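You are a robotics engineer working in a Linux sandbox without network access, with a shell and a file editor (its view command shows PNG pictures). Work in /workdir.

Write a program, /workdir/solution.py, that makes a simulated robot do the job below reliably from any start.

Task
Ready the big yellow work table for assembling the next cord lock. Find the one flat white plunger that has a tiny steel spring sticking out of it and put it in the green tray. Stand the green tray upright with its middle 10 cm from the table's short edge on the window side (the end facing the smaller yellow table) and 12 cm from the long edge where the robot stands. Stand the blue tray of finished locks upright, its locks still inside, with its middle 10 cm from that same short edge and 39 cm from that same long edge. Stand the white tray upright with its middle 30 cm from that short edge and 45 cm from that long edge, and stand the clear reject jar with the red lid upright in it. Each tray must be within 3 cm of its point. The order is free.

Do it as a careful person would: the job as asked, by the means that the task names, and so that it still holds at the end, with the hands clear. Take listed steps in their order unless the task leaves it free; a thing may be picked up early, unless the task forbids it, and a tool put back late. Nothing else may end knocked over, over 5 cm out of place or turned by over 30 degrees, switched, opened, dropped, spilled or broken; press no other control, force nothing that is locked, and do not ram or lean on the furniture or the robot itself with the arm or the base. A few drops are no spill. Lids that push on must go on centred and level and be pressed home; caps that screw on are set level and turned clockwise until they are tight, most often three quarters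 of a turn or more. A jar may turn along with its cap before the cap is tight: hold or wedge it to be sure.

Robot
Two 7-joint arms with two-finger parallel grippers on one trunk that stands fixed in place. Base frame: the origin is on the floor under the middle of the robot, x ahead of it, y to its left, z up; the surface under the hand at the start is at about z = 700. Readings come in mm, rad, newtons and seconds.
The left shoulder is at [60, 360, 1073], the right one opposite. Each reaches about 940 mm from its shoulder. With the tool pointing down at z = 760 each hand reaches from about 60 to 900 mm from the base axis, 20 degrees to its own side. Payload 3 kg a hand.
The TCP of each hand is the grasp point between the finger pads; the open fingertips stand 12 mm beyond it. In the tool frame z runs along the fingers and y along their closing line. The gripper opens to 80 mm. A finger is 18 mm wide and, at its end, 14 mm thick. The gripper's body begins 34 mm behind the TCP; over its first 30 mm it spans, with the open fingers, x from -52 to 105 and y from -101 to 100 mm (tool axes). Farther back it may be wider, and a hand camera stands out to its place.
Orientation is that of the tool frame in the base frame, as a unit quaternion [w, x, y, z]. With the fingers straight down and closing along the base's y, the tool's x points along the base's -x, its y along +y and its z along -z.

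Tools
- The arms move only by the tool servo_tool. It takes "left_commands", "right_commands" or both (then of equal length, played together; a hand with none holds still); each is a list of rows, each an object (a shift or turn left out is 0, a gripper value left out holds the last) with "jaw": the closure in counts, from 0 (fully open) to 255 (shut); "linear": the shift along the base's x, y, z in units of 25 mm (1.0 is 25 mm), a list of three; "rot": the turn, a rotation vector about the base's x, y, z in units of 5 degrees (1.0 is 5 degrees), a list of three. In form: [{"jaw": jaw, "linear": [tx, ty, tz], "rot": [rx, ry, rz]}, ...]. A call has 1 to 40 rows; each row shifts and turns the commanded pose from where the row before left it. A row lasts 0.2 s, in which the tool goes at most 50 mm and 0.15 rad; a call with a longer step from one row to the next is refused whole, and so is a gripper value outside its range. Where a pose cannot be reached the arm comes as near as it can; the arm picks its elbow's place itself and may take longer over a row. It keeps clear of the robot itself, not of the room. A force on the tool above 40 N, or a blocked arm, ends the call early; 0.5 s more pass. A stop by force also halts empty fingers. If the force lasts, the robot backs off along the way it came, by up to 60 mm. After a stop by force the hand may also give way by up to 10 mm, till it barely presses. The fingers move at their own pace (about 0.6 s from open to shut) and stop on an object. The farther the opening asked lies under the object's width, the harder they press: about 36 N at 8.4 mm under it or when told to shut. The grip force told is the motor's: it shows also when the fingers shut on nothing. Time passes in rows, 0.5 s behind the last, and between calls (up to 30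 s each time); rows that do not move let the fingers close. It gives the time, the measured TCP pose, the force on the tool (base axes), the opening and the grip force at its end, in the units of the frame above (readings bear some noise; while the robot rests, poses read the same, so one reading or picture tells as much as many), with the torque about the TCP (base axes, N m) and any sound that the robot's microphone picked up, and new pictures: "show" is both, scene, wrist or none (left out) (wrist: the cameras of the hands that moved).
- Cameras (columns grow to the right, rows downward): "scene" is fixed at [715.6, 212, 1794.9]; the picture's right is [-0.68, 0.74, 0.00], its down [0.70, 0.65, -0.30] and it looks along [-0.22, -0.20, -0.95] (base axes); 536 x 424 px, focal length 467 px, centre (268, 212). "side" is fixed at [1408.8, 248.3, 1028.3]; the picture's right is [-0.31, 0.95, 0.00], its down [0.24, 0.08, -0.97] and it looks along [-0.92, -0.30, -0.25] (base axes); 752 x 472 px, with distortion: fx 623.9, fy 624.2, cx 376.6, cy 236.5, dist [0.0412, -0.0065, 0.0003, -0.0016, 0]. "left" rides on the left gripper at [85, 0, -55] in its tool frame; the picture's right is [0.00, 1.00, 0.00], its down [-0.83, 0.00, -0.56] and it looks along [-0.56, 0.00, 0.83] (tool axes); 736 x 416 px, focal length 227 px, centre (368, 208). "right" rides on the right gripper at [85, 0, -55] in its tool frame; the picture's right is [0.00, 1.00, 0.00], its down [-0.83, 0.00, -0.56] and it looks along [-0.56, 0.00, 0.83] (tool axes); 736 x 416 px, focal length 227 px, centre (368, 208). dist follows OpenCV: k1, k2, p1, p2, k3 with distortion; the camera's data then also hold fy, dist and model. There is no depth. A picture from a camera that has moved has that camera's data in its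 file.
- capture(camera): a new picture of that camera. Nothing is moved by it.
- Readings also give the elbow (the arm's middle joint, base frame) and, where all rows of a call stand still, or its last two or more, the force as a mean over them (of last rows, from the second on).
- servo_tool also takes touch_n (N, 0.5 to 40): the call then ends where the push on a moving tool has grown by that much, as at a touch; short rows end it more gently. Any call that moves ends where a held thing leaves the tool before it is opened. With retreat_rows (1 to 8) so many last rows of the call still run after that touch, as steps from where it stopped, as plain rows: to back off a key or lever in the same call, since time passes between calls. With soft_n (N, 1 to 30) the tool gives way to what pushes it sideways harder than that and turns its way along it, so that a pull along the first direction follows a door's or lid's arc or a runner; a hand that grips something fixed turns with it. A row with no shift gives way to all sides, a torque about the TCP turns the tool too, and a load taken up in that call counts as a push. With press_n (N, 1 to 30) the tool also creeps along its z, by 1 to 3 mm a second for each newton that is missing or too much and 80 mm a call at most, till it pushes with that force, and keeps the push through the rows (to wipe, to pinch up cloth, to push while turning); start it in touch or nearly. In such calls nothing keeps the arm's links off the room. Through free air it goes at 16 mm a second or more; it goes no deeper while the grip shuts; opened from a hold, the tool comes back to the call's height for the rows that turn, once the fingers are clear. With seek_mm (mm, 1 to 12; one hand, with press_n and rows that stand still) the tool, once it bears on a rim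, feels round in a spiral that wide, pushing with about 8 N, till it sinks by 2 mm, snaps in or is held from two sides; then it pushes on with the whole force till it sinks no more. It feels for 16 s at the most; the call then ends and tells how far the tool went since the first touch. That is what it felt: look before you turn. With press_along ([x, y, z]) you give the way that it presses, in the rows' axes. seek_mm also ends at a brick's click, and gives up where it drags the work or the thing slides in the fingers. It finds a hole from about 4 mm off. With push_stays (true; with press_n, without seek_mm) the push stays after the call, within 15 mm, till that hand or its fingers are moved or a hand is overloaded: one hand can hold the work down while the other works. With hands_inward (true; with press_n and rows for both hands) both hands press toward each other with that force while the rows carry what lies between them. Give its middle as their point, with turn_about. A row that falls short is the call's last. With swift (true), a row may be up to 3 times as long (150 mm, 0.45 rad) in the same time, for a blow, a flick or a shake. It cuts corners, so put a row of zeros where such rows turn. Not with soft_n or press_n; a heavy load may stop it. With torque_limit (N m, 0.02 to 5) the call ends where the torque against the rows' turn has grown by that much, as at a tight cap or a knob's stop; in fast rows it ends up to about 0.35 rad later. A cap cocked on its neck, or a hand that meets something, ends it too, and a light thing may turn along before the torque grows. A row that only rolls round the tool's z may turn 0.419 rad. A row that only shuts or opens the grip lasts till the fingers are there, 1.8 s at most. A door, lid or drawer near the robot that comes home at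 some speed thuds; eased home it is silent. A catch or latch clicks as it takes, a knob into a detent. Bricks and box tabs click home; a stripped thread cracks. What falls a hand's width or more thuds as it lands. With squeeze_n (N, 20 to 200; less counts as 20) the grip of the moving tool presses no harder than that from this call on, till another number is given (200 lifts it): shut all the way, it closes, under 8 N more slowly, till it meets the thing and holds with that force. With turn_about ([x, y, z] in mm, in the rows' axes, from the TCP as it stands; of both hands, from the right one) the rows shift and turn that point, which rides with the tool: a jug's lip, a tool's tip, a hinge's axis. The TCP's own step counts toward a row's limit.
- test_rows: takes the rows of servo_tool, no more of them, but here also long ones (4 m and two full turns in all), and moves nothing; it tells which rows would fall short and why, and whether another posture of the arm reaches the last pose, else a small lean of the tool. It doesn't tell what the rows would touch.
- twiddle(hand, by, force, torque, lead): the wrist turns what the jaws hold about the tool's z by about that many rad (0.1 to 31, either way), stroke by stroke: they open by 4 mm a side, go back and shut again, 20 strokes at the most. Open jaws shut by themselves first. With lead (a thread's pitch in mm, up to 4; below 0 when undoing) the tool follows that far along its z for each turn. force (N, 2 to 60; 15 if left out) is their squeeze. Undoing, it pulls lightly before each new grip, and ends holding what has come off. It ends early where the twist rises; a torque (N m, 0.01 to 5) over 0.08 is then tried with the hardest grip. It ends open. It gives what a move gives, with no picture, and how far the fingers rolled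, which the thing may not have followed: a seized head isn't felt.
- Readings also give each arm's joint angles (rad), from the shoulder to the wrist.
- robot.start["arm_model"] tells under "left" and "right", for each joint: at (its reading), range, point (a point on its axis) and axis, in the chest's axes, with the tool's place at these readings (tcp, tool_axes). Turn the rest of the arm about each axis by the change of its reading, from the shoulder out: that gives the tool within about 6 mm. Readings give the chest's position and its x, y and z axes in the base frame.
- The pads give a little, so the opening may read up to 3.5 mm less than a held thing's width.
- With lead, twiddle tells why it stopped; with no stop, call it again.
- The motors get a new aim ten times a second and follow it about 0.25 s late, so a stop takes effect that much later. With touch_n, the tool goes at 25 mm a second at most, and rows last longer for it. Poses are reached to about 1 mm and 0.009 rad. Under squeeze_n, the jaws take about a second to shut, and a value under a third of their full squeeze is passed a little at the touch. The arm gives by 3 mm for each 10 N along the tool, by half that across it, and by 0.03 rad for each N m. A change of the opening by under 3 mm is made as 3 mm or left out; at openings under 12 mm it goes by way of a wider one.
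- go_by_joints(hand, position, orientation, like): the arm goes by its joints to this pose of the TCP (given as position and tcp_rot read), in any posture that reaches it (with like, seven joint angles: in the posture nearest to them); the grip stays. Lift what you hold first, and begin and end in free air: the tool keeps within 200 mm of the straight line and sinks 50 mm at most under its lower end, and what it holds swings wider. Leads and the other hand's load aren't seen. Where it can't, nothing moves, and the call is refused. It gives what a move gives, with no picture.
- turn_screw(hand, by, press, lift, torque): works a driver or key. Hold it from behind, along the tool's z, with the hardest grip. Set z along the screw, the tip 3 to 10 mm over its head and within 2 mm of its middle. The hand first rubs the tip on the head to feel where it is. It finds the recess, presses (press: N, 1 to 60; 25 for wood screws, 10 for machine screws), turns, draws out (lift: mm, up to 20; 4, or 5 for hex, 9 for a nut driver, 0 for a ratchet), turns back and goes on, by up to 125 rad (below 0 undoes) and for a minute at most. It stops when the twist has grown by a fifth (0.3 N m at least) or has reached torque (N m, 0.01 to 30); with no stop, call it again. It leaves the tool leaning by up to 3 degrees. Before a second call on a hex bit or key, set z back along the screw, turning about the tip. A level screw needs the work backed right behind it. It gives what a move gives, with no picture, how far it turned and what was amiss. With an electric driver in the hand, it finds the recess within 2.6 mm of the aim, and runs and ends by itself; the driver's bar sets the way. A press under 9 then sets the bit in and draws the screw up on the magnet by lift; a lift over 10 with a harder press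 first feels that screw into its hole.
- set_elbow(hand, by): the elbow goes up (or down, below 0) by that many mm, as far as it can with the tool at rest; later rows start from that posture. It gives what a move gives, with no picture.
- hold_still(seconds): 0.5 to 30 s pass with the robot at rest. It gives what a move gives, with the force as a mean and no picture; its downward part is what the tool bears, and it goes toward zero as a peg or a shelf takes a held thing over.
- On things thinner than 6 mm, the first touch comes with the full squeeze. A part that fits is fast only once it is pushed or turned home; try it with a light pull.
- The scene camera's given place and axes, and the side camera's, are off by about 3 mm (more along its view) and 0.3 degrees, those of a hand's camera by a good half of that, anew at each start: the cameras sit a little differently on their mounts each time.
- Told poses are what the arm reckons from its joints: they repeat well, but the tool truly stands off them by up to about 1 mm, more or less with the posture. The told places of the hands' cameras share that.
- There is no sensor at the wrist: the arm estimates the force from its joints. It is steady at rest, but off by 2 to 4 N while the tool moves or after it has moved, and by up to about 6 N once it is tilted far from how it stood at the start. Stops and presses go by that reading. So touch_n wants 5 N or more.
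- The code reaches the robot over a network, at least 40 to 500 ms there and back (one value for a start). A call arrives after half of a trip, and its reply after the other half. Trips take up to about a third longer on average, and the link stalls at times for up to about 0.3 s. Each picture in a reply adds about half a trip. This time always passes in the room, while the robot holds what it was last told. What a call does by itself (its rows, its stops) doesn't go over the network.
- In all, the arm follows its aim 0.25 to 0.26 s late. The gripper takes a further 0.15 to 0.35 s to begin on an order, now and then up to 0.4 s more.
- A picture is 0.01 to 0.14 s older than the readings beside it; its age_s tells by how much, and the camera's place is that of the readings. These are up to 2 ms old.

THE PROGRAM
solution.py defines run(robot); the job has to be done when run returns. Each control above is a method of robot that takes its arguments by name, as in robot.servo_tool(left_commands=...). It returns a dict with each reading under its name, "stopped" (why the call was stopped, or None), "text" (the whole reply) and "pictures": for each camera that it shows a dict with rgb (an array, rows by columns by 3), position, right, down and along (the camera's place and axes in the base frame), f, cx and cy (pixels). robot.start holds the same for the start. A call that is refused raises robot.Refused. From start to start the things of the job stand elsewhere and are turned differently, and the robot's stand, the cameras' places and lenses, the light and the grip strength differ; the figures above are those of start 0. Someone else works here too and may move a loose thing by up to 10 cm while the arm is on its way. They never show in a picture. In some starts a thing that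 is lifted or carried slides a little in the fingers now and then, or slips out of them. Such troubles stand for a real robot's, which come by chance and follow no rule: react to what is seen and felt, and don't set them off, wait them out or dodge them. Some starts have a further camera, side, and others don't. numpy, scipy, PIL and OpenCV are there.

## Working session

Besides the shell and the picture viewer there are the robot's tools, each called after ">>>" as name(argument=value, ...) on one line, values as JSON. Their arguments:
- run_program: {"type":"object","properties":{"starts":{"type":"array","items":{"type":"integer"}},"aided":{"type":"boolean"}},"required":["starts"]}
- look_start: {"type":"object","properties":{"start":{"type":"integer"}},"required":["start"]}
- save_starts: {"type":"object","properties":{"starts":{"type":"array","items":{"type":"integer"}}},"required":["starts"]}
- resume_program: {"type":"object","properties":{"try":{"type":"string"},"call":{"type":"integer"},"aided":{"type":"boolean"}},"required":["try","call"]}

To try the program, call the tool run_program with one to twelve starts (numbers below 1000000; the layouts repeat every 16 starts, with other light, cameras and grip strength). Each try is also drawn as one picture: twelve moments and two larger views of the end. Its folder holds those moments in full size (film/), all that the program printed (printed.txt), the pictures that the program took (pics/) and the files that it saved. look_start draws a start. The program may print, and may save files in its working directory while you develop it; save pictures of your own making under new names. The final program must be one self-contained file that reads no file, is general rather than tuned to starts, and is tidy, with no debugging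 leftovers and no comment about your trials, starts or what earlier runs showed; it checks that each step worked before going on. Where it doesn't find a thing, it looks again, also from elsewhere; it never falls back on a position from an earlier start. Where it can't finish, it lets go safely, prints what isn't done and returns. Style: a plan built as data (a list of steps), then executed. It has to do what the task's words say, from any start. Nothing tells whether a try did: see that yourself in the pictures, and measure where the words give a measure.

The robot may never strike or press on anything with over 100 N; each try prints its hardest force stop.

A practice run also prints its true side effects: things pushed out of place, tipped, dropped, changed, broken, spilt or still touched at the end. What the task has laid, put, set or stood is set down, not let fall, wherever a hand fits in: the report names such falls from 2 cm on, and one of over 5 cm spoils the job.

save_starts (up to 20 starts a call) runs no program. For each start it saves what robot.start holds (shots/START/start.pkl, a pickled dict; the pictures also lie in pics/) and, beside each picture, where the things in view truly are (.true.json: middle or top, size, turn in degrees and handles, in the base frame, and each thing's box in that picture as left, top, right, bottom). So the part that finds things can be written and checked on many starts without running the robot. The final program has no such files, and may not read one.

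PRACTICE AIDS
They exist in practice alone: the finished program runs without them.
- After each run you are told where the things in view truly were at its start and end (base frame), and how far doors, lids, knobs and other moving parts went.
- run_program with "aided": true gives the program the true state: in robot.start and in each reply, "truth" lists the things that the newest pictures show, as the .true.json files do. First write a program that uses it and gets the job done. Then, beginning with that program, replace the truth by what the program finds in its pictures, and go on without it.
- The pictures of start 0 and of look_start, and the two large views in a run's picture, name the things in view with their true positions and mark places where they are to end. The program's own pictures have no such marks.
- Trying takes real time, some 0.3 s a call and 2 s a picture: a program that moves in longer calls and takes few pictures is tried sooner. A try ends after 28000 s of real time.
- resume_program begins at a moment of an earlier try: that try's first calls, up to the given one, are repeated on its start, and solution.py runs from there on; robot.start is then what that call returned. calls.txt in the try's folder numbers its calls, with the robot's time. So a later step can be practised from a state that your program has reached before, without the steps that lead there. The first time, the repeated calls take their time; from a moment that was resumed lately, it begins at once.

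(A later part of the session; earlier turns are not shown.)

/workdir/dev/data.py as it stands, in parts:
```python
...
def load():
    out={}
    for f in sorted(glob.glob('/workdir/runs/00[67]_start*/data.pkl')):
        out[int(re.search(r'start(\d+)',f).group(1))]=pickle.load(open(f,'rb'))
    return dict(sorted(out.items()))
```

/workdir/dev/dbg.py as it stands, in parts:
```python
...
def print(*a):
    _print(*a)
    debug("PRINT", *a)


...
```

```bash
cd /workdir; cat dev/s5_job.py
```

```text
# ---------------------------------------------------------------------------- moving

class Arms:
    """Moves the hands through poses and keeps the newest readings."""

    def __init__(self, robot):
        self.robot = robot
        self.reading = dict(robot.start)

    def pose(self, hand):
        position, axes = tool_pose(self.reading, hand)
        angle = np.degrees(np.arccos(np.clip(-axes[2, 2], -1, 1)))
        pose = np.array([*position, 0.0, *(angle * unit(bearing(axes[:, 2])))])
        heading = (tool_axes(pose).T @ axes)[:, 0]
        pose[3] = wrist_yaw(hand, position, -bearing(heading))
        return pose

    def width(self, hand):
        return self.reading[hand + "_width"]

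    def picture(self, camera):
        self._call("capture", camera=camera)
        return View(camera, self.reading["pictures"][camera], self.reading)

    def _call(self, control, **arguments):
        try:
            reply = getattr(self.robot, control)(**arguments)
        except self.robot.Refused as refusal:
            raise Trouble(f"{control} was refused: {refusal}") from refusal
        self.reading.update(reply)
        return reply

    def _rows(self, hand, poses, paces, turn_pace):
        chain = [self.pose(hand)]
        for pose, pace in zip(poses, np.broadcast_to(paces, len(poses))):
            change = pose - chain[-1]
            turn = abs(change[3]) + np.linalg.norm(change[4:])
            count = int(np.ceil(max(np.linalg.norm(change[:3]) / pace, turn / turn_pace, 1)))
            chain.extend(np.linspace(chain[-1], pose, count + 1)[1:])
        chain = np.array(chain)
        attitude = Rotation.from_matrix(tool_axes(chain))
        turns = np.degrees((attitude[1:] * attitude[:-1].inv()).as_rotvec())
        return [{"linear": (shift / 25).tolist(), "rot": (turn / 5).tolist()}
                for shift, turn in zip(np.diff(chain[:, :3], axis=0), turns)]

    def _send(self, hand, rows, **options):
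        self._call("servo_tool", **{hand + "_commands": rows}, **options)
        debug("  send", hand, len(rows), options, "->", np.round(self.pose(hand), 1).tolist(), self.width(hand), self.reading[hand + "_contact_force"], "q", np.round(self.reading[hand + "_joint angles"], 1).tolist(), round(self.reading[hand + "_elbow"][2]), self.reading["stopped"], odd(self.reading))
        if "left the tool" in (self.reading["stopped"] or ""):
            raise Slip("it slipped out of the fingers")
        return self.reading["stopped"]

    def can_follow(self, hand, poses):
        self.make_room(hand)
        rows = self._rows(hand, poses, 2000.0, 170.0)
        reply = self._call("test_rows", **{hand + "_commands": rows})
        debug("test", reply["text"][:200])
        return hand + " hand would fall short" not in reply

    def follow(self, hand, poses, pace=45.0, turn_pace=8.0, opening=None, **options):
        """Go through the poses in mm and degrees a row; trouble if the hand does not arrive."""
        rows = self._rows(hand, poses, pace, turn_pace)
        if opening is not None:
            rows[-1]["jaw"] = jaw_counts(opening)
        for first in range(0, len(rows), 40):
            if self._send(hand, rows[first:first + 40], **options):
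                raise Trouble(f"the {hand} hand was {self.reading['stopped']}")
        if np.linalg.norm(self.pose(hand)[:3] - poses[-1][:3]) > 8:
            debug("short", np.round(poses[-1], 1).tolist(), self.reading["text"])
            raise Trouble(f"the {hand} hand fell short of its aim")

    def _go(self, hand, pose, opening):
        """Up, across and down; across by the joints, as a straight way may flip the arm at its shoulder."""
        poses = swing(hand, self.pose(hand), pose)
        if len(poses) > 1:
            if self.pose(hand)[2] < FREE_Z - 5:
                self.follow(hand, poses[:2])
            x, y, z, w = Rotation.from_matrix(tool_axes(poses[-3])).as_quat()
            try:
                self._call("go_by_joints", hand=hand, position=poses[-3][:3].tolist(), orientation=[w, x, y, z],
                           like=elbow_up(hand, poses[-3]))
                debug("  joints", hand, np.round(poses[-3]).tolist(), "q", np.round(self.reading[hand + "_joint angles"], 1).tolist(), round(self.reading[hand + "_elbow"][2]), self.reading["time"], self.reading["stopped"], odd(self.reading))
            except Trouble as trouble:
                debug("NOJOINTS", np.round(poses[-3]).tolist(), trouble)
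                self.follow(hand, poses[1:-2])
            if np.linalg.norm(self.pose(hand)[:3] - poses[-3][:3]) > 8:
                raise Trouble(f"the {hand} hand was stopped on its way")
        self.follow(hand, poses[-2:], opening=opening)

    def travel(self, hand, pose, opening=None):
        """Bring an empty hand to a pose by way of free air, with the other one out of its way."""
        self.make_room(hand)
        self._go(hand, pose, opening)

    def make_room(self, hand):
        self.park(HANDS[1 - HANDS.index(hand)])

    def park(self, hand):
        if np.abs(self.pose(hand) - PARKED[hand]).max() > 10:
            self._go(hand, PARKED[hand], 80.0)

    def jaws(self, hand, opening):
        self._send(hand, [{"jaw": jaw_counts(opening)}])
        return self.width(hand)

    def feel(self, hand, pose, early):
        """Go gently toward a pose till the hand touches something; tells how far it stayed away.

        A touch more than `early` before the pose has to be felt twice.
        """
        for pace, force in ((3.0, 6.0), (1.5, 7.0)):
            here = self.pose(hand)
            near = pose + (here - pose) * min(9 / max(np.linalg.norm((here - pose)[:3]), 1), 1)
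            rows = self._rows(hand, [near, pose], [pace, 1.3], 2.0)
            any(self._send(hand, rows[first:first + 40], touch_n=force) for first in range(0, len(rows), 40))
            short = float(np.linalg.norm(self.pose(hand)[:3] - pose[:3]))
            if short <= early:
                break
        return short


def jaw_counts(opening):
    return int(round(255 * (1 - opening / 80)))


# ---------------------------------------------------------------------------- doing the job

HELD_WIDTH = {"plunger": (9.0, 21.0), "jar": (58.0, 68.0),
              "green tray": (0.9, 12.0), "blue tray": (0.9, 12.0), "white tray": (0.9, 12.0)}
EMPTY_WIDTH = 0.9      # shut fingers that read less than this hold nothing
CLOSE_ENOUGH = 18.0    # for a tray to count as standing at its point
SPRING_SCORE = 0.17    # from here on a plunger counts as having a spring


class Job:
    """What is known of the table, and the steps that change it."""

    def __init__(self, robot):
        self.arms = Arms(robot)
        self.table = None
        self.scene_error = None
        self.places = {}
        self.clutter = None
        self.fresh = False
        self.plunger_hint = None
        self.plunger_view = None
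        self.plunger_in_tray = False
        self.locks_area = None
        self.failed_grasps = []

    # ------------------------------------------------------------------ looking

    def survey(self):
        """With the hands parked, find the table, the trays, the jar and all else that stands about."""
        if self.fresh:
            return
        for hand in sorted(HANDS, key=lambda hand: self.arms.pose(hand)[2]):
            self.arms.park(hand)
        views = [self.arms.picture(camera) for camera in ("scene",) + HANDS]
        if self.scene_error is None:
            self.scene_error = scene_error(views[0], views[1:], self._recognise(views))
            self.table = None
        views[0].position[:2] -= self.scene_error
        for other_side in ("left", "right", None):
            found = self._recognise(views)
            if len(found) == len(SHAPES) or other_side is None:
                break
            self.arms.travel(other_side, OVER_TABLE[other_side])
            views.append(self.arms.picture(other_side))
        if self.table is None:
            raise Trouble("the table's edges are not to be seen")
        for name in SHAPES:
            known = self.places.pop(name, None)
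            if name in found:
                same = known and np.linalg.norm(known.xy - found[name].xy) < 12
                self.places[name] = known._replace(yaw=found[name].yaw) if same else found[name]
                for view in views:
                    view.hide(body_points(name, found[name], 9.0))
        self.clutter = clutter_heights(views, self.table)
        self.fresh = True
        debug("survey", {k: (np.round(p.xy).tolist(), round(p.yaw)) for k, p in self.places.items()})

    def _recognise(self, views):
        if self.table is None:
            try:
                self.table = Table(views)
            except Trouble:
                return {}
        grid = Grid((150, -800), (1150, 800), 3.0)
        places = {name: find(name, views, grid, self.table.inset(grid.xy) > 0) for name in SHAPES}
        return {name: place for name, place in places.items() if place}

    def place_of(self, name):
        if name not in self.places:
            raise Trouble(f"the {name} is not to be seen")
        return self.places[name]

    def look_at(self, xy, height):
        """A hand camera's view of a point of the table, or None if no hand gets there."""
        hands = sorted(HANDS, key=lambda hand: np.linalg.norm(self.arms.pose(hand)[:2] - xy))
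        for hand, pose in itertools.islice(looking_poses(hands, xy, height), 4):
            if self.arms.can_follow(hand, swing(hand, self.arms.pose(hand), pose)):
                self.arms.travel(hand, pose, 80.0)
                return self.arms.picture(hand)
        return None

    def refind(self, name, view):
        """Measure a tray's or the jar's place anew in a close view; tells how far off it was."""
        known = self.place_of(name)
        grid = Grid.about(known.xy, 230, 2.0)
        place = view and find(name, [view], grid, np.linalg.norm(grid.xy - known.xy, axis=-1) < 130, self.standing_height(name))
        if not place:
            raise Trouble(f"the {name} is not where it was seen")
        if name == "jar":
            place = place._replace(yaw=known.yaw)
        place = place._replace(yaw=known.yaw + wrap(place.yaw - known.yaw, 180))
        self.places[name] = place
        debug("refind", name, np.round(place.xy, 1), round(place.yaw, 1), round(place.score, 2))
        return np.linalg.norm(place.xy - known.xy) + abs(place.yaw - known.yaw)

    def inspect(self, name):
        """Look into a tray from above, and note what it holds."""
        view = self.look_at(self.place_of(name).xy, 250.0)
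        if view and name == "white tray" and "jar" in self.places:
            if self.jar_in_tray(40.0):
                self.refind("jar", view)
            view.hide(body_points("jar", self.places["jar"], 3.0))
        self.refind(name, view)
        area = white_area(view, name, self.places[name])
        debug("area", name, area)
        if name == "green tray":
            self.plunger_in_tray = area > 60
        elif name == "blue tray":
            self.locks_area = (self.locks_area[0] if self.locks_area else area, area)

    def spring_plunger_in(self, view):
        found = spring_plungers(view, self.table)
        debug("plungers", [(np.round(p.xy, 1).tolist(), round(p.yaw), round(p.score, 2)) for p in found[:2]])
        return found[0] if found and found[0].score > SPRING_SCORE else None

    def search_plunger(self):
        """Look closely at all small things on the table, the likeliest first, till one has a spring; or False."""
        hint = self.goal_point("green tray") if self.plunger_hint is None else self.plunger_hint
        small = self.clutter == HEIGHT_OF["small parts"]
        spots = MAP.xy[small & ~ndimage.binary_erosion(small, iterations=4)]
        if self.plunger_hint is not None:
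            spots = np.vstack([hint, spots])
        bare = MAP.xy[::6, ::6].reshape(-1, 2)
        bare = bare[(self.table.inset(bare) > 0) & (np.linalg.norm(bare - hint, axis=1) < 350)]
        for height, unseen in ((180.0, spots), (150.0, bare)):
            for _ in range(8):
                if not len(unseen):
                    break
                spot = unseen[np.argmin(np.linalg.norm(unseen - hint, axis=1))]
                view = self.look_at(spot, height)
                place = view and self.spring_plunger_in(view)
                if place:
                    self.places["plunger"], self.plunger_view, self.plunger_hint = place, view, place.xy
                    return True
                seen = np.linalg.norm(unseen - spot, axis=1) < 25
                if view:
                    around = at_height(unseen[:, None] + 18 * unit(np.arange(0, 360, 90)).T, TABLE_Z)
                    steep = np.linalg.norm(unseen - view.position[:2], axis=1) < 0.8 * height
                    seen |= view.sees(around).all(1) & steep
                unseen = unseen[~seen]
        return False

    # ------------------------------------------------------------------ reckoning

    def goal_point(self, name):
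        return next(self.table.point(*aim) for action, thing, aim in PLAN if (action, thing) == ("stand at", name))

    def jar_in_tray(self, room=-18.0):
        """Whether the jar's middle lies inside the white tray's outline, grown by `room`."""
        return ("jar" in self.places and "white tray" in self.places
                and footprint("white tray", self.places["white tray"], self.places["jar"].xy) < room)

    def standing_height(self, name):
        return TRAY_FLOOR if name == "jar" and self.jar_in_tray() else 0.0

    def heights(self, names):
        """A map of the heights of the named things."""
        heights = np.zeros(MAP.shape)
        for name in names:
            top = SHAPES[name].height if name in SHAPES else HEIGHT_OF["small parts"]
            heights = np.maximum(heights, top * (footprint(name, self.places[name], MAP.xy) < 2))
        return heights

    def grasps(self, name):
        """The ways to take a thing; those that have failed at this place come last."""
        place = self.place_of(name)
        if name == "plunger":
            grasps = plunger_grasps(place, self.plunger_view, self.table)
        else:
            grasps = jar_grasps(place, self.standing_height(name)) if name == "jar" else tray_grasps(name, place)
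        failed = [grasp for thing, xy, grasp in self.failed_grasps if thing == name and np.linalg.norm(xy - place.xy) < 25]
        for grasp in grasps:
            alike = sum(other.hold.hand == grasp.hold.hand and abs(other.yaw - grasp.yaw) < 25 for other in failed)
            yield grasp._replace(cost=grasp.cost + 1200.0 * alike)

    def obstacles(self, name, loose, receiver=None):
        """Maps of the heights round a thing: of what stays, of the loose things and of the receiving tray."""
        clutter = self.clutter.copy()
        if name == "plunger":
            clutter[(footprint(name, self.places[name], MAP.xy) < 8) & (clutter <= HEIGHT_OF["small parts"])] = 0
        fixed = np.maximum(clutter, self.heights(set(self.places) - {name, receiver, *loose}))
        return fixed, self.heights(loose), self.heights([receiver] if receiver else [])

    def choose_drag(self, name, loose):
        """The cheapest way to draw a far thing nearer that the arm itself confirms; or None."""
        if name not in EASY_REACH:
            return None
        for route in drag_routes(name, self.places[name], self.table, *self.obstacles(name, loose)[:2])[:8]:
            hand = route.grasp.hold.hand
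            way = [*swing(hand, self.arms.pose(hand), along_tool(route.poses[0], -HOVER[name])), *route.poses]
            debug("drag", name, route.grasp.hold, "cost", round(route.cost), np.round(route.poses).tolist())
            if self.arms.can_follow(hand, way):
                return route
        return None

    def choose_route(self, name, goal, resting_cost, loose=()):
        """The cheapest route that the arm itself confirms, from the approach to the setting down; or None."""
        place = self.place_of(name)
        maps = self.obstacles(name, loose, goal.into)
        router = Router(name, place, goal, self.table, maps, resting_cost)
        for route in itertools.islice(router.routes(self.grasps(name)), 8):
            hold = route.grasp.hold
            grip = hand_poses(hold, place.xy, route.grasp.yaw)
            way = [*swing(hold.hand, self.arms.pose(hold.hand), along_tool(grip, -HOVER[name])), grip,
                   *route.poses[::len(route.poses) // 20 + 1], route.poses[-1],
                   raised(route.poses[-1], hold.z - route.poses[-1][2])]
            debug("route", name, hold, round(route.grasp.yaw), "cost", round(route.cost), "lift",
                  round(route.poses[:, 2].max() - hold.z), "to", np.round(route.poses[-1]), route.arrives)
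            if self.arms.can_follow(hold.hand, way):
                return route
        return None

    def in_the_way(self, name, swept):
        """Whether a tray or the jar stands in a swept space."""
        low = swept[swept[:, 2] < SHAPES[name].height + 5, :2]
        return bool(np.any(footprint(name, self.places[name], low) < 3))

    # ------------------------------------------------------------------ handling

    def holds(self, hand, name):
        low, high = HELD_WIDTH[name]
        return low < self.arms.width(hand) < high

    def approach(self, name, grasp):
        """Hover before the grasp and look once more; gives the hand's pose for it."""
        hold, known = grasp.hold, self.places[name]
        self.arms.travel(hold.hand, along_tool(hand_poses(hold, known.xy, grasp.yaw), -HOVER[name]), hold.opening)
        view = self.arms.picture(hold.hand)
        if name == "plunger":
            found = spring_plungers(view, self.table)
            same = [place for place in found if np.linalg.norm(place.xy - known.xy) < 8 and place.score > 0.08]
            debug("hover plunger", [(np.round(p.xy, 1).tolist(), round(p.yaw), round(p.score, 2)) for p in found[:2]])
            if not same or abs(wrap(same[0].yaw - known.yaw)) > 10:
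                raise Trouble("the plunger is not where it was seen")
            self.places[name] = same[0]._replace(yaw=known.yaw + wrap(same[0].yaw - known.yaw))
        elif self.refind(name, view) > 20:
            raise Trouble(f"the {name} has been moved")
        place = self.places[name]
        return hand_poses(hold, place.xy, grasp.yaw + place.yaw - known.yaw)

    def grip(self, name, hand, pose):
        """Bring the open fingers round the thing, by touch, and shut them."""
        self.arms.follow(hand, [along_tool(pose, -HOVER[name])], 15.0)
        self.arms.follow(hand, [along_tool(pose, -50.0 if name == "jar" else -30.0)], 15.0)
        if name == "plunger":
            self.arms.follow(hand, [raised(pose, 14.0)], 8.0)
            short = self.arms.feel(hand, raised(pose, -4.5), 5.8)
            debug("touch", short)
            if short > 5.8:
                raise Trouble("a finger came down on something beside the plunger")
            self.arms.follow(hand, [raised(self.arms.pose(hand), 1.0)])
        elif self.arms.feel(hand, pose, 3.0) > 3.0:
            raise Trouble(f"a finger came down on the {name} or on something beside it")
        self.arms.jaws(hand, 0.0)
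        debug("shut", self.arms.width(hand))
        if not self.holds(hand, name):
            raise Trouble(f"the fingers shut to {self.arms.width(hand):.1f} mm, so they do not hold the {name}")

    def set_down(self, hand, pose):
        """Lower the held thing till it stands; tells whether that was as low as expected."""
        self.arms.follow(hand, [raised(pose, self.arms.pose(hand)[2] - pose[2])], 10.0)
        short = self.arms.feel(hand, raised(pose, -4.0), 8.0)
        debug("set down", short, self.arms.width(hand))
        return short < 20.0

    def put_back(self, name, hand, poses, rests, floor):
        """Take the held thing back along its way to the last free spot, never lower than it is, and set it down."""
        here = self.arms.pose(hand)
        reached = np.argmin(np.linalg.norm(poses[:, [0, 1, 3]] - here[[0, 1, 3]], axis=1))
        back = poses[max([0, *np.flatnonzero(rests[:reached + 1])]):reached + 1][::-1].copy()
        sag = 0.0 if self.holds(hand, name) or len(back) == 1 else 22.0
        back[:, 2] = np.maximum.accumulate(np.maximum(back[:, 2], here[2])) + sag
        self.arms.follow(hand, back, 12.0, 6.0)
        self.set_down(hand, raised(back[-1], floor - back[-1][2]))

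    def let_go(self, hold):
        """Open the fingers, unless they are empty, and draw them back along their own line."""
        if self.arms.width(hold.hand) > EMPTY_WIDTH:
            self.arms.jaws(hold.hand, hold.opening)
        self.arms.follow(hold.hand, [along_tool(self.arms.pose(hold.hand), -45.0)], 12.0)

    def aim_into(self, name, hand, goal, pose):
        """Check from above that the receiving tray is still there, and centre the pose on it."""
        view = self.arms.picture(hand)
        if name == "jar":
            tcp = self.arms.pose(hand)
            view.hide(body_points(name, Place(tcp[:2], 0, 0), 4.0) + (tcp[2] - pose[2] + TRAY_FLOOR) * UP)
        known = self.places[goal.into]
        if self.refind(goal.into, view) > 20:
            raise Trouble(f"the {goal.into} has been moved")
        return pose + np.append(self.places[goal.into].xy - known.xy, np.zeros(4))

    def carry(self, name, goal, route):
        """Pick a thing up, take it low along the route and set it down; in trouble, put it back."""
        hold, hand = route.grasp.hold, route.grasp.hold.hand
        self.fresh = False
        start = self.approach(name, route.grasp)
        correction = start - raised(route.poses[0], hold.z - route.poses[0][2])
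        poses = route.poses + np.outer(np.clip(1 - np.arange(len(route.poses)) / 4, 0, 1), correction)
        floor = hold.z - self.standing_height(name)
        end = raised(route.poses[-1], floor - route.poses[-1][2])
        last_rest = max([0, *np.flatnonzero(route.rests)])
        try:
            self.grip(name, hand, start)
            try:
                for leg, pace in zip(np.split(poses, [1, last_rest + 1]), (8.0, 18.0, 18.0)):
                    if len(leg):
                        self.arms.follow(hand, leg, pace, 6.0)
                    if not self.holds(hand, name):
                        raise Slip("it slid in the fingers")
                if goal.into and route.arrives:
                    end = self.aim_into(name, hand, goal, raised(end, TRAY_FLOOR))
                if not self.set_down(hand, end):
                    raise Trouble(f"the {name} came down on something")
            except Trouble:
                if self.arms.width(hand) > EMPTY_WIDTH:
                    self.put_back(name, hand, poses, route.rests, floor)
                raise
        except Trouble as trouble:
            if not isinstance(trouble, Slip):
                self.failed_grasps.append((name, self.places[name].xy, route.grasp))
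            raise
        finally:
            here = self.arms.pose(hand)
            self.places[name] = Place(here[:2] - turned(hold.offset, here[3]),
                                      self.places[name].yaw + here[3] - start[3], 0.0)
            if name == "plunger":
                self.plunger_hint = self.places.pop(name).xy
            self.let_go(hold)

    def drag(self, name, route):
        """Lay a fingertip on the plunger or behind a tray's rim, and draw the thing along the table."""
        hold, hand = route.grasp.hold, route.grasp.hold.hand
        self.fresh = False
        self.approach(name, route.grasp)
        start = hand_poses(hold, self.places[name].xy, route.grasp.yaw)
        shift = route.poses[1] - route.poses[0]
        if name == "plunger":
            self.plunger_hint = self.places.pop(name).xy
        try:
            self.arms.follow(hand, [along_tool(start, -30.0)], 15.0)
            if name == "plunger":
                self.arms.follow(hand, [raised(start, 12.0)], 8.0)
                landed = 2.0 < self.arms.feel(hand, raised(start, -7.0), 10.0) < 10.0
            else:
                landed = self.arms.feel(hand, start, 3.0) < 3.0
            if not landed:
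                raise Trouble(f"the fingertip did not land on the {name} as it should")
            here = self.arms.pose(hand)
            press = {"press_n": 6.0, "press_along": [0, 0, -1]} if name == "plunger" else {}
            self.arms.follow(hand, [here] * 4 + [here + shift], 6.0, **press)
            if name == "plunger":
                self.plunger_hint = self.plunger_hint + shift[:2]
        finally:
            self.arms.follow(hand, [raised(self.arms.pose(hand), 35.0)], 8.0)

    def move(self, name, goal):
        """Take a thing to its goal or as near as one hand gets; first clear away what is in the way.

        Tells whether the thing has been set down at the goal.
        """
        place = self.place_of(name)
        others = [other for other in SHAPES if other != name and other in self.places]
        loose = [thing for action, thing, aim in PLAN
                 if thing in others and thing != goal.into and not self.is_done(action, thing, aim)]

        def remaining(xy):
            left = np.linalg.norm(xy - goal.xy, axis=-1)
            return np.where(left < np.linalg.norm(place.xy - goal.xy) - 40, 4 * left, np.inf)

        for choose, act in ((partial(self.choose_route, name, goal, remaining), partial(self.carry, name, goal)),
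                            (partial(self.choose_drag, name), partial(self.drag, name))):
            route = choose(loose)
            blockers = [other for other in loose if route and self.in_the_way(other, route.swept)]
            if any(self.set_aside(other, route.swept) for other in blockers):
                return False
            if blockers:
                route = choose(())
            if route:
                act(route)
                return route.arrives
        around = at_height(Grid.about(place.xy, 110.0, 10.0).xy.reshape(-1, 2), 0.0)
        if any(self.set_aside(other, around) for other in others if self.in_the_way(other, around)):
            return False
        raise Trouble(f"no hand can take the {name} on from where it is")

    def set_aside(self, name, swept):
        """Carry a thing to a free spot nearby, off a swept space and the trays' points; False if there is none."""
        shape, near = SHAPES[name], self.places[name].xy
        points = cKDTree([self.goal_point(thing) for action, thing, _ in PLAN if action == "stand at" and thing != name])
        space = cKDTree(swept[swept[:, 2] < shape.height + 15, :2])
        radius = np.hypot(shape.length, shape.width) / 2

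        def cost(xy):
            free = (space.query(xy)[0] > radius + 20) & (points.query(xy)[0] > radius + 125)
            return np.where(free, 4 * np.linalg.norm(xy - near, axis=-1), np.inf)

        nowhere = Goal(near, -1.0, self.table.yaw, 90.0, None)
        route = self.choose_route(name, nowhere, cost)
        if route:
            self.carry(name, nowhere, route)
        return route is not None

    # ------------------------------------------------------------------ the steps

    def is_done(self, action, thing, aim):
        if action == "put in":
            return self.plunger_in_tray
        if action == "stand in":
            return self.jar_in_tray(-35.0)
        return thing in self.places and np.linalg.norm(self.places[thing].xy - self.table.point(*aim)) < CLOSE_ENOUGH

    def put_in(self, thing, tray):
        if self.plunger_hint is not None and footprint(tray, self.place_of(tray), self.plunger_hint) < 40:
            self.inspect(tray)
        if self.plunger_in_tray:
            return
        if not self.search_plunger():
            self.inspect(tray)
            if not self.plunger_in_tray:
                raise Trouble("no plunger with a spring is to be seen")
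        elif self.move(thing, Goal(self.place_of(tray).xy, 22.0, 0.0, 1.0, tray)):
            self.inspect(tray)

    def stand_at(self, tray, aim):
        if tray == "blue tray" and self.locks_area is None:
            self.inspect(tray)
        if self.move(tray, Goal(self.table.point(*aim), 15.1, self.table.yaw, 90.0, None)):
            self.inspect(tray)

    def stand_in(self, thing, tray):
        if self.move(thing, Goal(self.place_of(tray).xy, 0.1, 0.0, 1.0, tray)):
            self.inspect(tray)

    def work_through(self, plan):
        """Do the first step that is not done, till a fresh survey shows that all are or patience ends."""
        actions = {"put in": self.put_in, "stand at": self.stand_at, "stand in": self.stand_in}
        patience = {step: 18 for step in plan}
        while True:
            self.survey()
            step = next((step for step in plan if patience[step] > 0 and not self.is_done(*step)), None)
            if step is None:
                return
            action, thing, aim = step
            try:
                actions[action](thing, aim)
                patience[step] -= 2
            except Trouble as trouble:
                print(f"{thing}: {trouble}")
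                patience[step] -= 1 if isinstance(trouble, Slip) else 3
                self.fresh = False


def run(robot):
    job = Job(robot)
    try:
        job.work_through(PLAN)
    except Trouble as trouble:
        print(f"Stopped: {trouble}")
    if job.table and job.table.front[1] > 0:
        print("The robot stands at the table's back; the trays' points are measured from its front edge.")
    undone = [f"{thing} {action} {aim}" for action, thing, aim in PLAN if not job.is_done(action, thing, aim)]
    if job.locks_area and job.locks_area[1] < 0.75 * job.locks_area[0]:
        undone.append("fewer locks show in the blue tray than before")
    print("Not done: " + "; ".join(undone) if undone else "The table is ready.")
```

```bash
cd /workdir; cat dev/sumup.py; for s in 2004 2006 2008; do echo == $s; grep -n "joints\|NOJOINTS\|PRINT" runs/022_start$s/log.txt | cut -c1-230; done
```

```text
# short view of the logs of a run: python3 sumup.py RUN [starts for detail]
import sys,glob,re
for d in sorted(glob.glob(f'/workdir/runs/{sys.argv[1]}_start*'),key=lambda s:int(s.split('start')[1])):
    if len(sys.argv)>2 and d.split('start')[1] not in sys.argv[2:]: continue
    print('==',d.split('/')[-1]); out=[]
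    for l in open(d+'/log.txt'):
        l=re.sub(r'np\.float64\(([^)]*)\)',r'\1',l.rstrip()); l=re.sub(r'(\d\.\d)\d+',r'\1',l)
        if l.startswith('test every'): continue
        if len(sys.argv)==2:
            m=re.match(r"route (\w)[\w ]* Hold\(hand='(\w).*lean=\((.*?), (.*?)\).*cost (\d+) lift (\d+).* (True|False)",l)
            if m: out.append(f"{m[1]}:{m[2]}"+(f" p{m[3]}" if m[3]!='0' else '')+(f" t{m[4]}" if abs(float(m[4]))>11 else '')+(f" L{m[6]}" if m[6]!='12' else '')+(' ASIDE' if m[7]=='False' else ''))
            elif l.startswith('PRINT'): out.append('['+l[6:70]+']')
            elif l.startswith('test'): out.append('X')
            elif l.startswith('NOJOINTS'): out.append('NOJOINTS')
            elif re.search(r' q \[(\S+), (\S+), (\S+),',l) and abs(float(re.search(r' q \[(\S+), (\S+), (\S+),',l)[3]))>0.8 and 'FLIP' not in out[-1:]: out.append('FLIP')
            elif 'passed its limit' in l and l.startswith('  send'): out.append('FORCE'+re.search(r'at (\d+) N',l)[1])
            continue
        l=l.replace('Hold(hand=','(').replace('offset=','').replace('opening=','')
        print(l[:200])
    if out: print('   '+', '.join(out))
== 2004
1:  joints left [330.0, 380.0, 1100.0, -15.0, 0.0, 0.0] q [-0.1, -1.0, -0.0, 2.8, -0.0, 1.3, -0.3] 1323 2.5 None 
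3:  joints right [330.0, -380.0, 1100.0, 15.0, 0.0, 0.0] q [-0.1, -1.0, -0.0, 2.8, -0.0, 1.3, -0.3] 1323 7.0 None 
10:  joints right [256.0, 269.0, 890.0, 73.0, 1.0, 3.0] q [1.3, 0.5, 0.0, 1.8, -0.0, 0.7, -0.0] 1304 17.8 None 
16:NOJOINTS [240.0, 265.0, 890.0, 134.0, 0.0, 0.0] go_by_joints was refused: it found no way there; nothing moved
38:  joints right [330.0, -380.0, 1100.0, 15.0, 0.0, 0.0] q [-0.1, -1.0, -0.0, 2.8, -0.0, 1.3, -0.3] 1323 71.2 None 
41:  joints left [711.0, 128.0, 895.0, -20.0, 0.0, 0.0] q [0.3, 0.6, -0.0, 1.6, -0.0, 0.9, 0.0] 1278 77.3 None 
45:  joints left [330.0, 380.0, 1100.0, -15.0, 0.0, 0.0] q [-0.1, -1.0, -0.0, 2.8, -0.0, 1.3, -0.3] 1323 82.9 None 
50:  joints right [619.0, 138.0, 890.0, 90.0, 10.0, 0.0] q [0.8, 0.8, -0.0, 1.4, -0.2, 0.8, -0.7] 1245 95.4 None 
67:  joints right [330.0, -380.0, 1100.0, 15.0, 0.0, 0.0] q [-0.1, -1.0, -0.0, 2.8, -0.0, 1.3, -0.3] 1323 126.8 None 
70:  joints left [368.0, 219.0, 895.0, -25.0, 0.0, 0.0] q [-0.3, -0.4, 0.8, 2.9, 0.5, 0.6, -0.4] 1388 131.7 None 
74:  joints left [330.0, 380.0, 1100.0, -15.0, 0.0, 0.0] q [-0.1, -1.0, -0.0, 2.8, -0.0, 1.3, -0.3] 1323 136.1 None 
78:  joints right [541.0, -319.0, 895.0, 5.0, 0.0, 0.0] q [0.1, 0.1, -0.0, 2.5, 0.0, 0.6, 0.0] 1379 143.4 None 
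84:  joints right [521.0, -247.0, 890.0, -9.0, -2.0, -10.0] q [0.1, 0.1, 0.1, 2.4, -0.3, 0.7, 0.7] 1376 152.3 None 
101:  joints right [330.0, -380.0, 1100.0, 15.0, 0.0, 0.0] q [-0.1, -1.0, -0.0, 2.8, -0.0, 1.3, -0.3] 1323 191.1 None 
104:  joints left [639.0, 225.0, 895.0, -13.0, 0.0, 0.0] q [0.3, 0.4, -0.0, 2.1, 0.0, 0.7, -0.0] 1337 196.8 None 
108:  joints left [330.0, 380.0, 1100.0, -15.0, 0.0, 0.0] q [-0.1, -1.0, -0.0, 2.8, -0.0, 1.3, -0.3] 1323 202.0 None 
113:  joints right [792.0, -118.0, 890.0, -49.0, 8.0, 7.0] q [0.3, 0.8, -0.0, 1.3, 0.1, 0.8, 1.1] 1228 211.7 None 
130:  joints right [695.0, 48.0, 895.0, 33.0, 0.0, 0.0] q [0.6, 0.9, -0.0, 1.2, 0.0, 1.1, -0.0] 1219 240.7 None 
134:  joints right [330.0, -380.0, 1100.0, 15.0, 0.0, 0.0] q [-0.1, -0.9, -0.0, 2.8, -0.0, 1.3, -0.3] 1324 247.4 None 
139:  joints right [731.0, -260.0, 890.0, 15.0, 0.0, 0.0] q [0.2, 0.6, -0.0, 1.7, 0.0, 0.8, -0.1] 1287 257.8 None 
158:  joints right [695.0, 49.0, 895.0, 33.0, 0.0, 0.0] q [0.6, 0.9, -0.0, 1.2, 0.0, 1.1, -0.0] 1218 291.0 None 
163:  joints right [330.0, -380.0, 1100.0, 15.0, 0.0, 0.0] q [-0.1, -1.0, -0.0, 2.8, -0.0, 1.3, -0.3] 1323 297.0 None 
166:PRINT The table is ready.
== 2006
1:  joints left [330.0, 380.0, 1100.0, -15.0, 0.0, 0.0] q [-0.1, -1.0, -0.0, 2.8, 0.0, 1.3, -0.3] 1323 3.0 None 
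3:  joints right [330.0, -380.0, 1100.0, 15.0, 0.0, 0.0] q [-0.1, -1.0, -0.0, 2.8, -0.0, 1.3, -0.3] 1323 7.0 None 
7:  joints left [403.0, 130.0, 890.0, -34.0, 0.0, 0.0] q [0.6, -0.1, 0.0, 2.7, 0.0, 0.5, -0.0] 1393 16.2 None 
12:  joints left [330.0, 380.0, 1100.0, -15.0, 0.0, 0.0] q [-0.1, -1.0, -0.0, 2.8, -0.0, 1.3, -0.3] 1324 29.5 None 
17:  joints right [632.0, -143.0, 890.0, 15.0, 0.0, 0.0] q [0.4, 0.4, -0.0, 2.0, 0.0, 0.7, 0.1] 1326 39.4 None 
33:  joints right [330.0, -380.0, 1100.0, 15.0, 0.0, 0.0] q [-0.1, -1.0, -0.0, 2.8, -0.0, 1.3, -0.3] 1323 67.7 None 
37:  joints left [402.0, 121.0, 890.0, -35.0, 0.0, 0.0] q [0.5, -0.0, 0.1, 2.7, 0.0, 0.5, -0.0] 1392 75.2 None 
42:  joints left [330.0, 380.0, 1100.0, -15.0, 0.0, 0.0] q [-0.1, -1.0, -0.0, 2.8, 0.0, 1.3, -0.3] 1323 88.3 None 
45:  joints right [365.0, 148.0, 890.0, 77.0, 0.0, 0.0] q [1.0, 0.4, 0.0, 2.1, -0.0, 0.7, -0.3] 1336 93.6 None 
67:  joints right [757.0, -12.0, 895.0, 27.0, 0.0, 0.0] q [0.5, 1.0, -0.0, 1.0, 0.0, 1.2, 0.0] 1183 133.6 None 
71:  joints right [330.0, -380.0, 1100.0, 15.0, 0.0, 0.0] q [-0.1, -1.0, -0.0, 2.8, -0.0, 1.3, -0.3] 1324 140.9 None 
76:  joints right [665.0, -25.0, 890.0, 91.0, 10.0, 0.0] q [0.5, 0.6, -0.0, 1.8, -0.1, 0.6, -1.0] 1292 151.8 None 
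94:  joints right [330.0, -380.0, 1100.0, 15.0, 0.0, 0.0] q [-0.1, -1.0, -0.0, 2.8, -0.0, 1.3, -0.3] 1324 187.4 None 
97:  joints left [367.0, 218.0, 895.0, -25.0, 0.0, 0.0] q [-0.3, -0.4, 0.8, 2.9, 0.5, 0.6, -0.4] 1388 192.6 None 
101:  joints left [330.0, 380.0, 1100.0, -15.0, 0.0, 0.0] q [-0.1, -1.0, -0.0, 2.8, -0.0, 1.3, -0.3] 1322 197.3 None 
105:  joints right [604.0, -313.0, 895.0, 5.0, 0.0, 0.0] q [0.3, 0.3, -0.2, 2.2, 0.1, 0.7, -0.1] 1357 205.4 None 
113:  joints right [663.0, -203.0, 890.0, 15.0, 0.0, 0.0] q [0.3, 0.5, -0.0, 1.9, 0.0, 0.8, -0.0] 1320 221.4 None 
129:  joints right [330.0, -380.0, 1100.0, 15.0, 0.0, 0.0] q [-0.1, -1.0, -0.0, 2.8, -0.0, 1.3, -0.3] 1323 248.9 None 
136:  joints right [678.0, -233.0, 890.0, 15.0, 0.0, 0.0] q [0.2, 0.5, 0.0, 1.9, -0.0, 0.8, -0.0] 1316 263.9 None 
152:  joints right [330.0, -380.0, 1100.0, 15.0, 0.0, 0.0] q [-0.1, -1.0, -0.0, 2.8, -0.0, 1.3, -0.3] 1324 291.5 None 
157:  joints right [614.0, -390.0, 890.0, 28.0, -5.0, 9.0] q [-0.2, 0.3, 0.1, 2.1, 0.1, 0.8, -0.7] 1346 302.0 None 
174:  joints right [330.0, -380.0, 1100.0, 15.0, 0.0, 0.0] q [-0.1, -1.0, -0.0, 2.8, -0.0, 1.3, -0.3] 1322 340.6 None 
177:  joints left [641.0, 223.0, 895.0, -13.0, 0.0, 0.0] q [0.3, 0.4, -0.0, 2.0, 0.0, 0.7, -0.0] 1336 346.2 None 
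181:  joints left [330.0, 380.0, 1100.0, -15.0, 0.0, 0.0] q [-0.1, -1.0, -0.0, 2.8, -0.0, 1.3, -0.3] 1323 351.7 None 
188:  joints right [694.0, -263.0, 890.0, 15.0, 0.0, 0.0] q [0.1, 0.5, 0.0, 1.9, -0.0, 0.8, -0.1] 1310 363.8 None 
204:  joints right [330.0, -380.0, 1100.0, 15.0, 0.0, 0.0] q [-0.1, -1.0, -0.0, 2.8, -0.0, 1.3, -0.3] 1323 391.3 None 
209:  joints right [846.0, -347.0, 890.0, -53.0, 8.0, 6.0] q [-0.0, 0.9, 0.0, 1.2, 0.1, 0.9, 0.9] 1207 401.5 None 
226:  joints right [697.0, 46.0, 895.0, 33.0, 0.0, 0.0] q [0.6, 0.9, -0.0, 1.2, 0.0, 1.1, -0.0] 1219 434.3 None 
230:  joints right [330.0, -380.0, 1100.0, 15.0, 0.0, 0.0] q [-0.1, -1.0, -0.0, 2.8, -0.0, 1.3, -0.3] 1323 441.3 None 
235:  joints right [664.0, -278.0, 890.0, 15.0, 0.0, 0.0] q [0.1, 0.4, 0.0, 2.0, -0.0, 0.7, -0.1] 1328 451.6 None 
254:  joints right [696.0, 45.0, 895.0, 32.0, 0.0, 0.0] q [0.6, 0.8, -0.0, 1.2, 0.0, 1.1, -0.0] 1220 486.1 None 
259:  joints right [330.0, -380.0, 1100.0, 15.0, 0.0, 0.0] q [-0.1, -1.0, -0.0, 2.8, -0.0, 1.3, -0.3] 1324 492.3 None 
262:PRINT The table is ready.
== 2008
1:  joints right [330.0, -380.0, 1100.0, 15.0, 0.0, 0.0] q [-0.1, -1.0, -0.0, 2.8, -0.0, 1.3, -0.3] 1323 1.9 None 
3:  joints left [330.0, 380.0, 1100.0, -15.0, 0.0, 0.0] q [-0.1, -1.0, -0.0, 2.8, -0.0, 1.3, -0.3] 1323 5.1 None 
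7:  joints right [799.0, -318.0, 890.0, 183.0, 20.0, 1.0] q [-0.1, 0.7, 0.2, 1.7, -0.2, 0.4, -3.0] 1269 13.8 None 
13:  joints right [883.0, -307.0, 890.0, 150.0, 34.0, -22.0] q [0.5, 1.0, -0.5, 1.4, -0.2, 0.4, -2.2] 1188 19.6 None 
22:  joints right [330.0, -380.0, 1100.0, 15.0, 0.0, 0.0] q [-0.1, -1.0, -0.0, 2.8, -0.0, 1.3, -0.3] 1323 38.8 None 
26:  joints right [851.0, -378.0, 890.0, -1.0, 3.0, -0.0] q [-0.0, 1.0, 0.0, 1.0, -0.0, 1.1, 0.0] 1177 45.3 None 
31:  joints right [810.0, -296.0, 890.0, 5.0, 0.0, 0.0] q [0.1, 0.8, -0.0, 1.2, 0.0, 1.0, -0.0] 1219 49.7 None 
37:  joints right [847.0, -394.0, 890.0, 181.0, 25.0, -2.0] q [-0.2, 0.8, 0.2, 1.5, -0.3, 0.4, -3.0] 1237 58.5 None 
46:  joints right [330.0, -380.0, 1100.0, 15.0, 0.0, 0.0] q [-0.1, -1.0, -0.0, 2.8, -0.0, 1.3, -0.3] 1323 76.7 None 
50:  joints right [849.0, -351.0, 890.0, 1.0, 0.0, 0.0] q [0.0, 1.0, -0.0, 0.9, 0.0, 1.2, -0.0] 1162 83.3 None 
56:  joints right [824.0, -350.0, 890.0, 92.0, 0.0, 0.0] q [-0.0, 0.9, 0.0, 1.2, -0.0, 1.1, -1.6] 1205 93.2 None 
78:  joints right [592.0, -314.0, 895.0, 5.0, 0.0, 0.0] q [0.3, 0.2, -0.2, 2.3, 0.1, 0.6, -0.0] 1362 122.5 None 
82:  joints right [330.0, -380.0, 1100.0, 15.0, 0.0, 0.0] q [-0.1, -1.0, -0.0, 2.8, -0.0, 1.3, -0.3] 1323 127.2 None 
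87:  joints right [496.0, -316.0, 890.0, 90.0, 10.0, 0.0] q [0.1, -0.0, -0.0, 2.7, -0.1, 0.3, -1.4] 1390 136.6 None 
104:  joints right [849.0, -428.0, 895.0, -5.0, 0.0, 0.0] q [-0.1, 1.0, -0.0, 0.9, 0.0, 1.2, -0.0] 1159 162.9 None 
108:  joints right [330.0, -380.0, 1100.0, 15.0, 0.0, 0.0] q [-0.1, -1.0, -0.0, 2.8, -0.0, 1.3, -0.3] 1324 168.9 None 
112:  joints left [719.0, 133.0, 895.0, -19.0, 0.0, 0.0] q [0.3, 0.7, 0.0, 1.6, 0.0, 0.9, 0.0] 1274 174.8 None 
117:  joints left [330.0, 380.0, 1100.0, -15.0, 0.0, 0.0] q [-0.1, -1.0, -0.0, 2.8, -0.0, 1.3, -0.3] 1323 183.6 None 
120:  joints right [683.0, 74.0, 890.0, -7.0, 1.0, 10.0] q [0.5, 0.8, 0.1, 1.4, 0.1, 0.9, 0.6] 1233 188.2 None 
138:  joints right [617.0, -434.0, 895.0, -8.0, 0.0, 0.0] q [0.0, 0.3, -0.1, 2.2, 0.1, 0.7, -0.0] 1351 218.2 None 
142:  joints right [330.0, -380.0, 1100.0, 15.0, 0.0, 0.0] q [-0.1, -1.0, -0.0, 2.8, -0.0, 1.3, -0.3] 1323 222.8 None 
147:  joints right [287.0, -144.0, 890.0, 15.0, 3.0, -10.0] q [1.6, -0.4, -0.9, 2.9, -0.7, 0.8, 1.1] 1382 234.2 None 
164:  joints right [557.0, -221.0, 895.0, 16.0, 0.0, 0.0] q [0.3, 0.2, -0.1, 2.3, 0.0, 0.6, -0.0] 1369 257.3 None 
168:  joints right [330.0, -380.0, 1100.0, 15.0, 0.0, 0.0] q [-0.1, -1.0, -0.0, 2.8, -0.0, 1.3, -0.3] 1322 261.9 None 
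173:  joints left [504.0, 173.0, 890.0, -30.0, 0.0, 0.0] q [0.4, 0.1, 0.0, 2.5, -0.0, 0.6, -0.1] 1377 271.2 None 
190:PRINT jar: it slid in the fingers
192:  joints left [330.0, 380.0, 1100.0, -15.0, 0.0, 0.0] q [-0.1, -1.0, -0.0, 2.8, -0.0, 1.3, -0.3] 1323 300.0 None 
197:  joints left [527.0, -125.0, 890.0, -45.0, 0.0, 0.0] q [0.8, 0.6, -0.0, 1.7, 0.0, 0.8, 0.0] 1290 309.9 None 
215:  joints left [546.0, -250.0, 895.0, -51.0, 0.0, 0.0] q [0.9, 1.0, -0.0, 1.0, 0.0, 1.2, -0.0] 1183 333.9 None 
220:  joints left [330.0, 380.0, 1100.0, -15.0, 0.0, 0.0] q [-0.1, -1.0, -0.0, 2.8, -0.0, 1.3, -0.3] 1323 339.1 None 
223:PRINT The robot stands at the table's back; the trays' points are measured from its front edge.
224:PRINT The table is ready.
```

```bash
cd /workdir; ls shots | head -50; python3 -c "
import pickle
d=pickle.load(open('shots/8/start.pkl','rb'))
for k,v in d.items():
    print(k, str(v)[:300].replace('\n',' | '))
"
```

```text
0
1
10
1000
11
12
13
14
15
16
2
22
24
3
4
40
5
5003
6
7
77777
8
9
999999
stopped None
text time: 0.0 | left_position: [524.2, 53.7, 918.9] | left_tcp_rot: [0.0, 0.0, 1.0, 0.001] | left_contact_force: [0.0, 0.0, 0.0] | left_moment: [0.0, 0.0, 0.0] | left_width: 80.0 | left_finger_force: 0.0 | left_joint angles: [0.506, 0.236, 0.079, 2.189, -0.03, 0.717, 0.604] | left_elbow: [191.0, 280.2, 1360.9] | right_po
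time 0.0
left_position [524.2, 53.7, 918.9]
left_tcp_rot [0.0, 0.0, 1.0, 0.001]
left_contact_force [0.0, 0.0, 0.0]
left_moment [0.0, 0.0, 0.0]
left_width 80.0
left_finger_force 0.0
left_joint angles [0.506, 0.236, 0.079, 2.189, -0.03, 0.717, 0.604]
left_elbow [191.0, 280.2, 1360.9]
right_position [446.2, -356.3, 965.4]
right_tcp_rot [0.0, 0.0, 1.0, 0.001]
right_contact_force [0.0, 0.0, 0.0]
right_moment [0.0, 0.0, 0.0]
right_width 80.0
right_finger_force 0.1
right_joint angles [-0.045, -0.326, 0.058, 2.723, 0.03, 0.745, -0.012]
right_elbow [37.1, -354.1, 1399.0]
chest position [0.1, 0.1, 1073.0]
chest axes [[1.0, 0.0004, 0.0], [-0.0004, 1.0, 0.0], [0.0, 0.0, 1.0]]
pictures {'scene': {'position': array([ 702.1,   37.1, 2238.1]), 'right': array([-0.863 ,  0.5053,  0.    ]), 'down': array([ 0.4976,  0.8498, -0.174 ]), 'along': array([-0.0879, -0.1501, -0.9847]), 'f': 582.5, 'cx': 268.0, 'cy': 212.0, 'age_s': 0.083, 'rgb': array([[[125, 132, 148], |         [212, 214, 218],
arm_model {'left': {'at': [0.50632, 0.23632, 0.07784, 2.18864, -0.0295, 0.71803, 0.60353], 'range': [[-2.86234, 2.86234], [-1.72788, 1.72788], [-2.86234, 2.86234], [0.10472, 3.03687], [-2.86234, 2.86234], [-0.57596, 3.12414], [-3.64774, 2.07694]], 'point': [[60.0, 360.0, 0.0], [60.0, 360.0, 0.0], [124.7, 324.
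```

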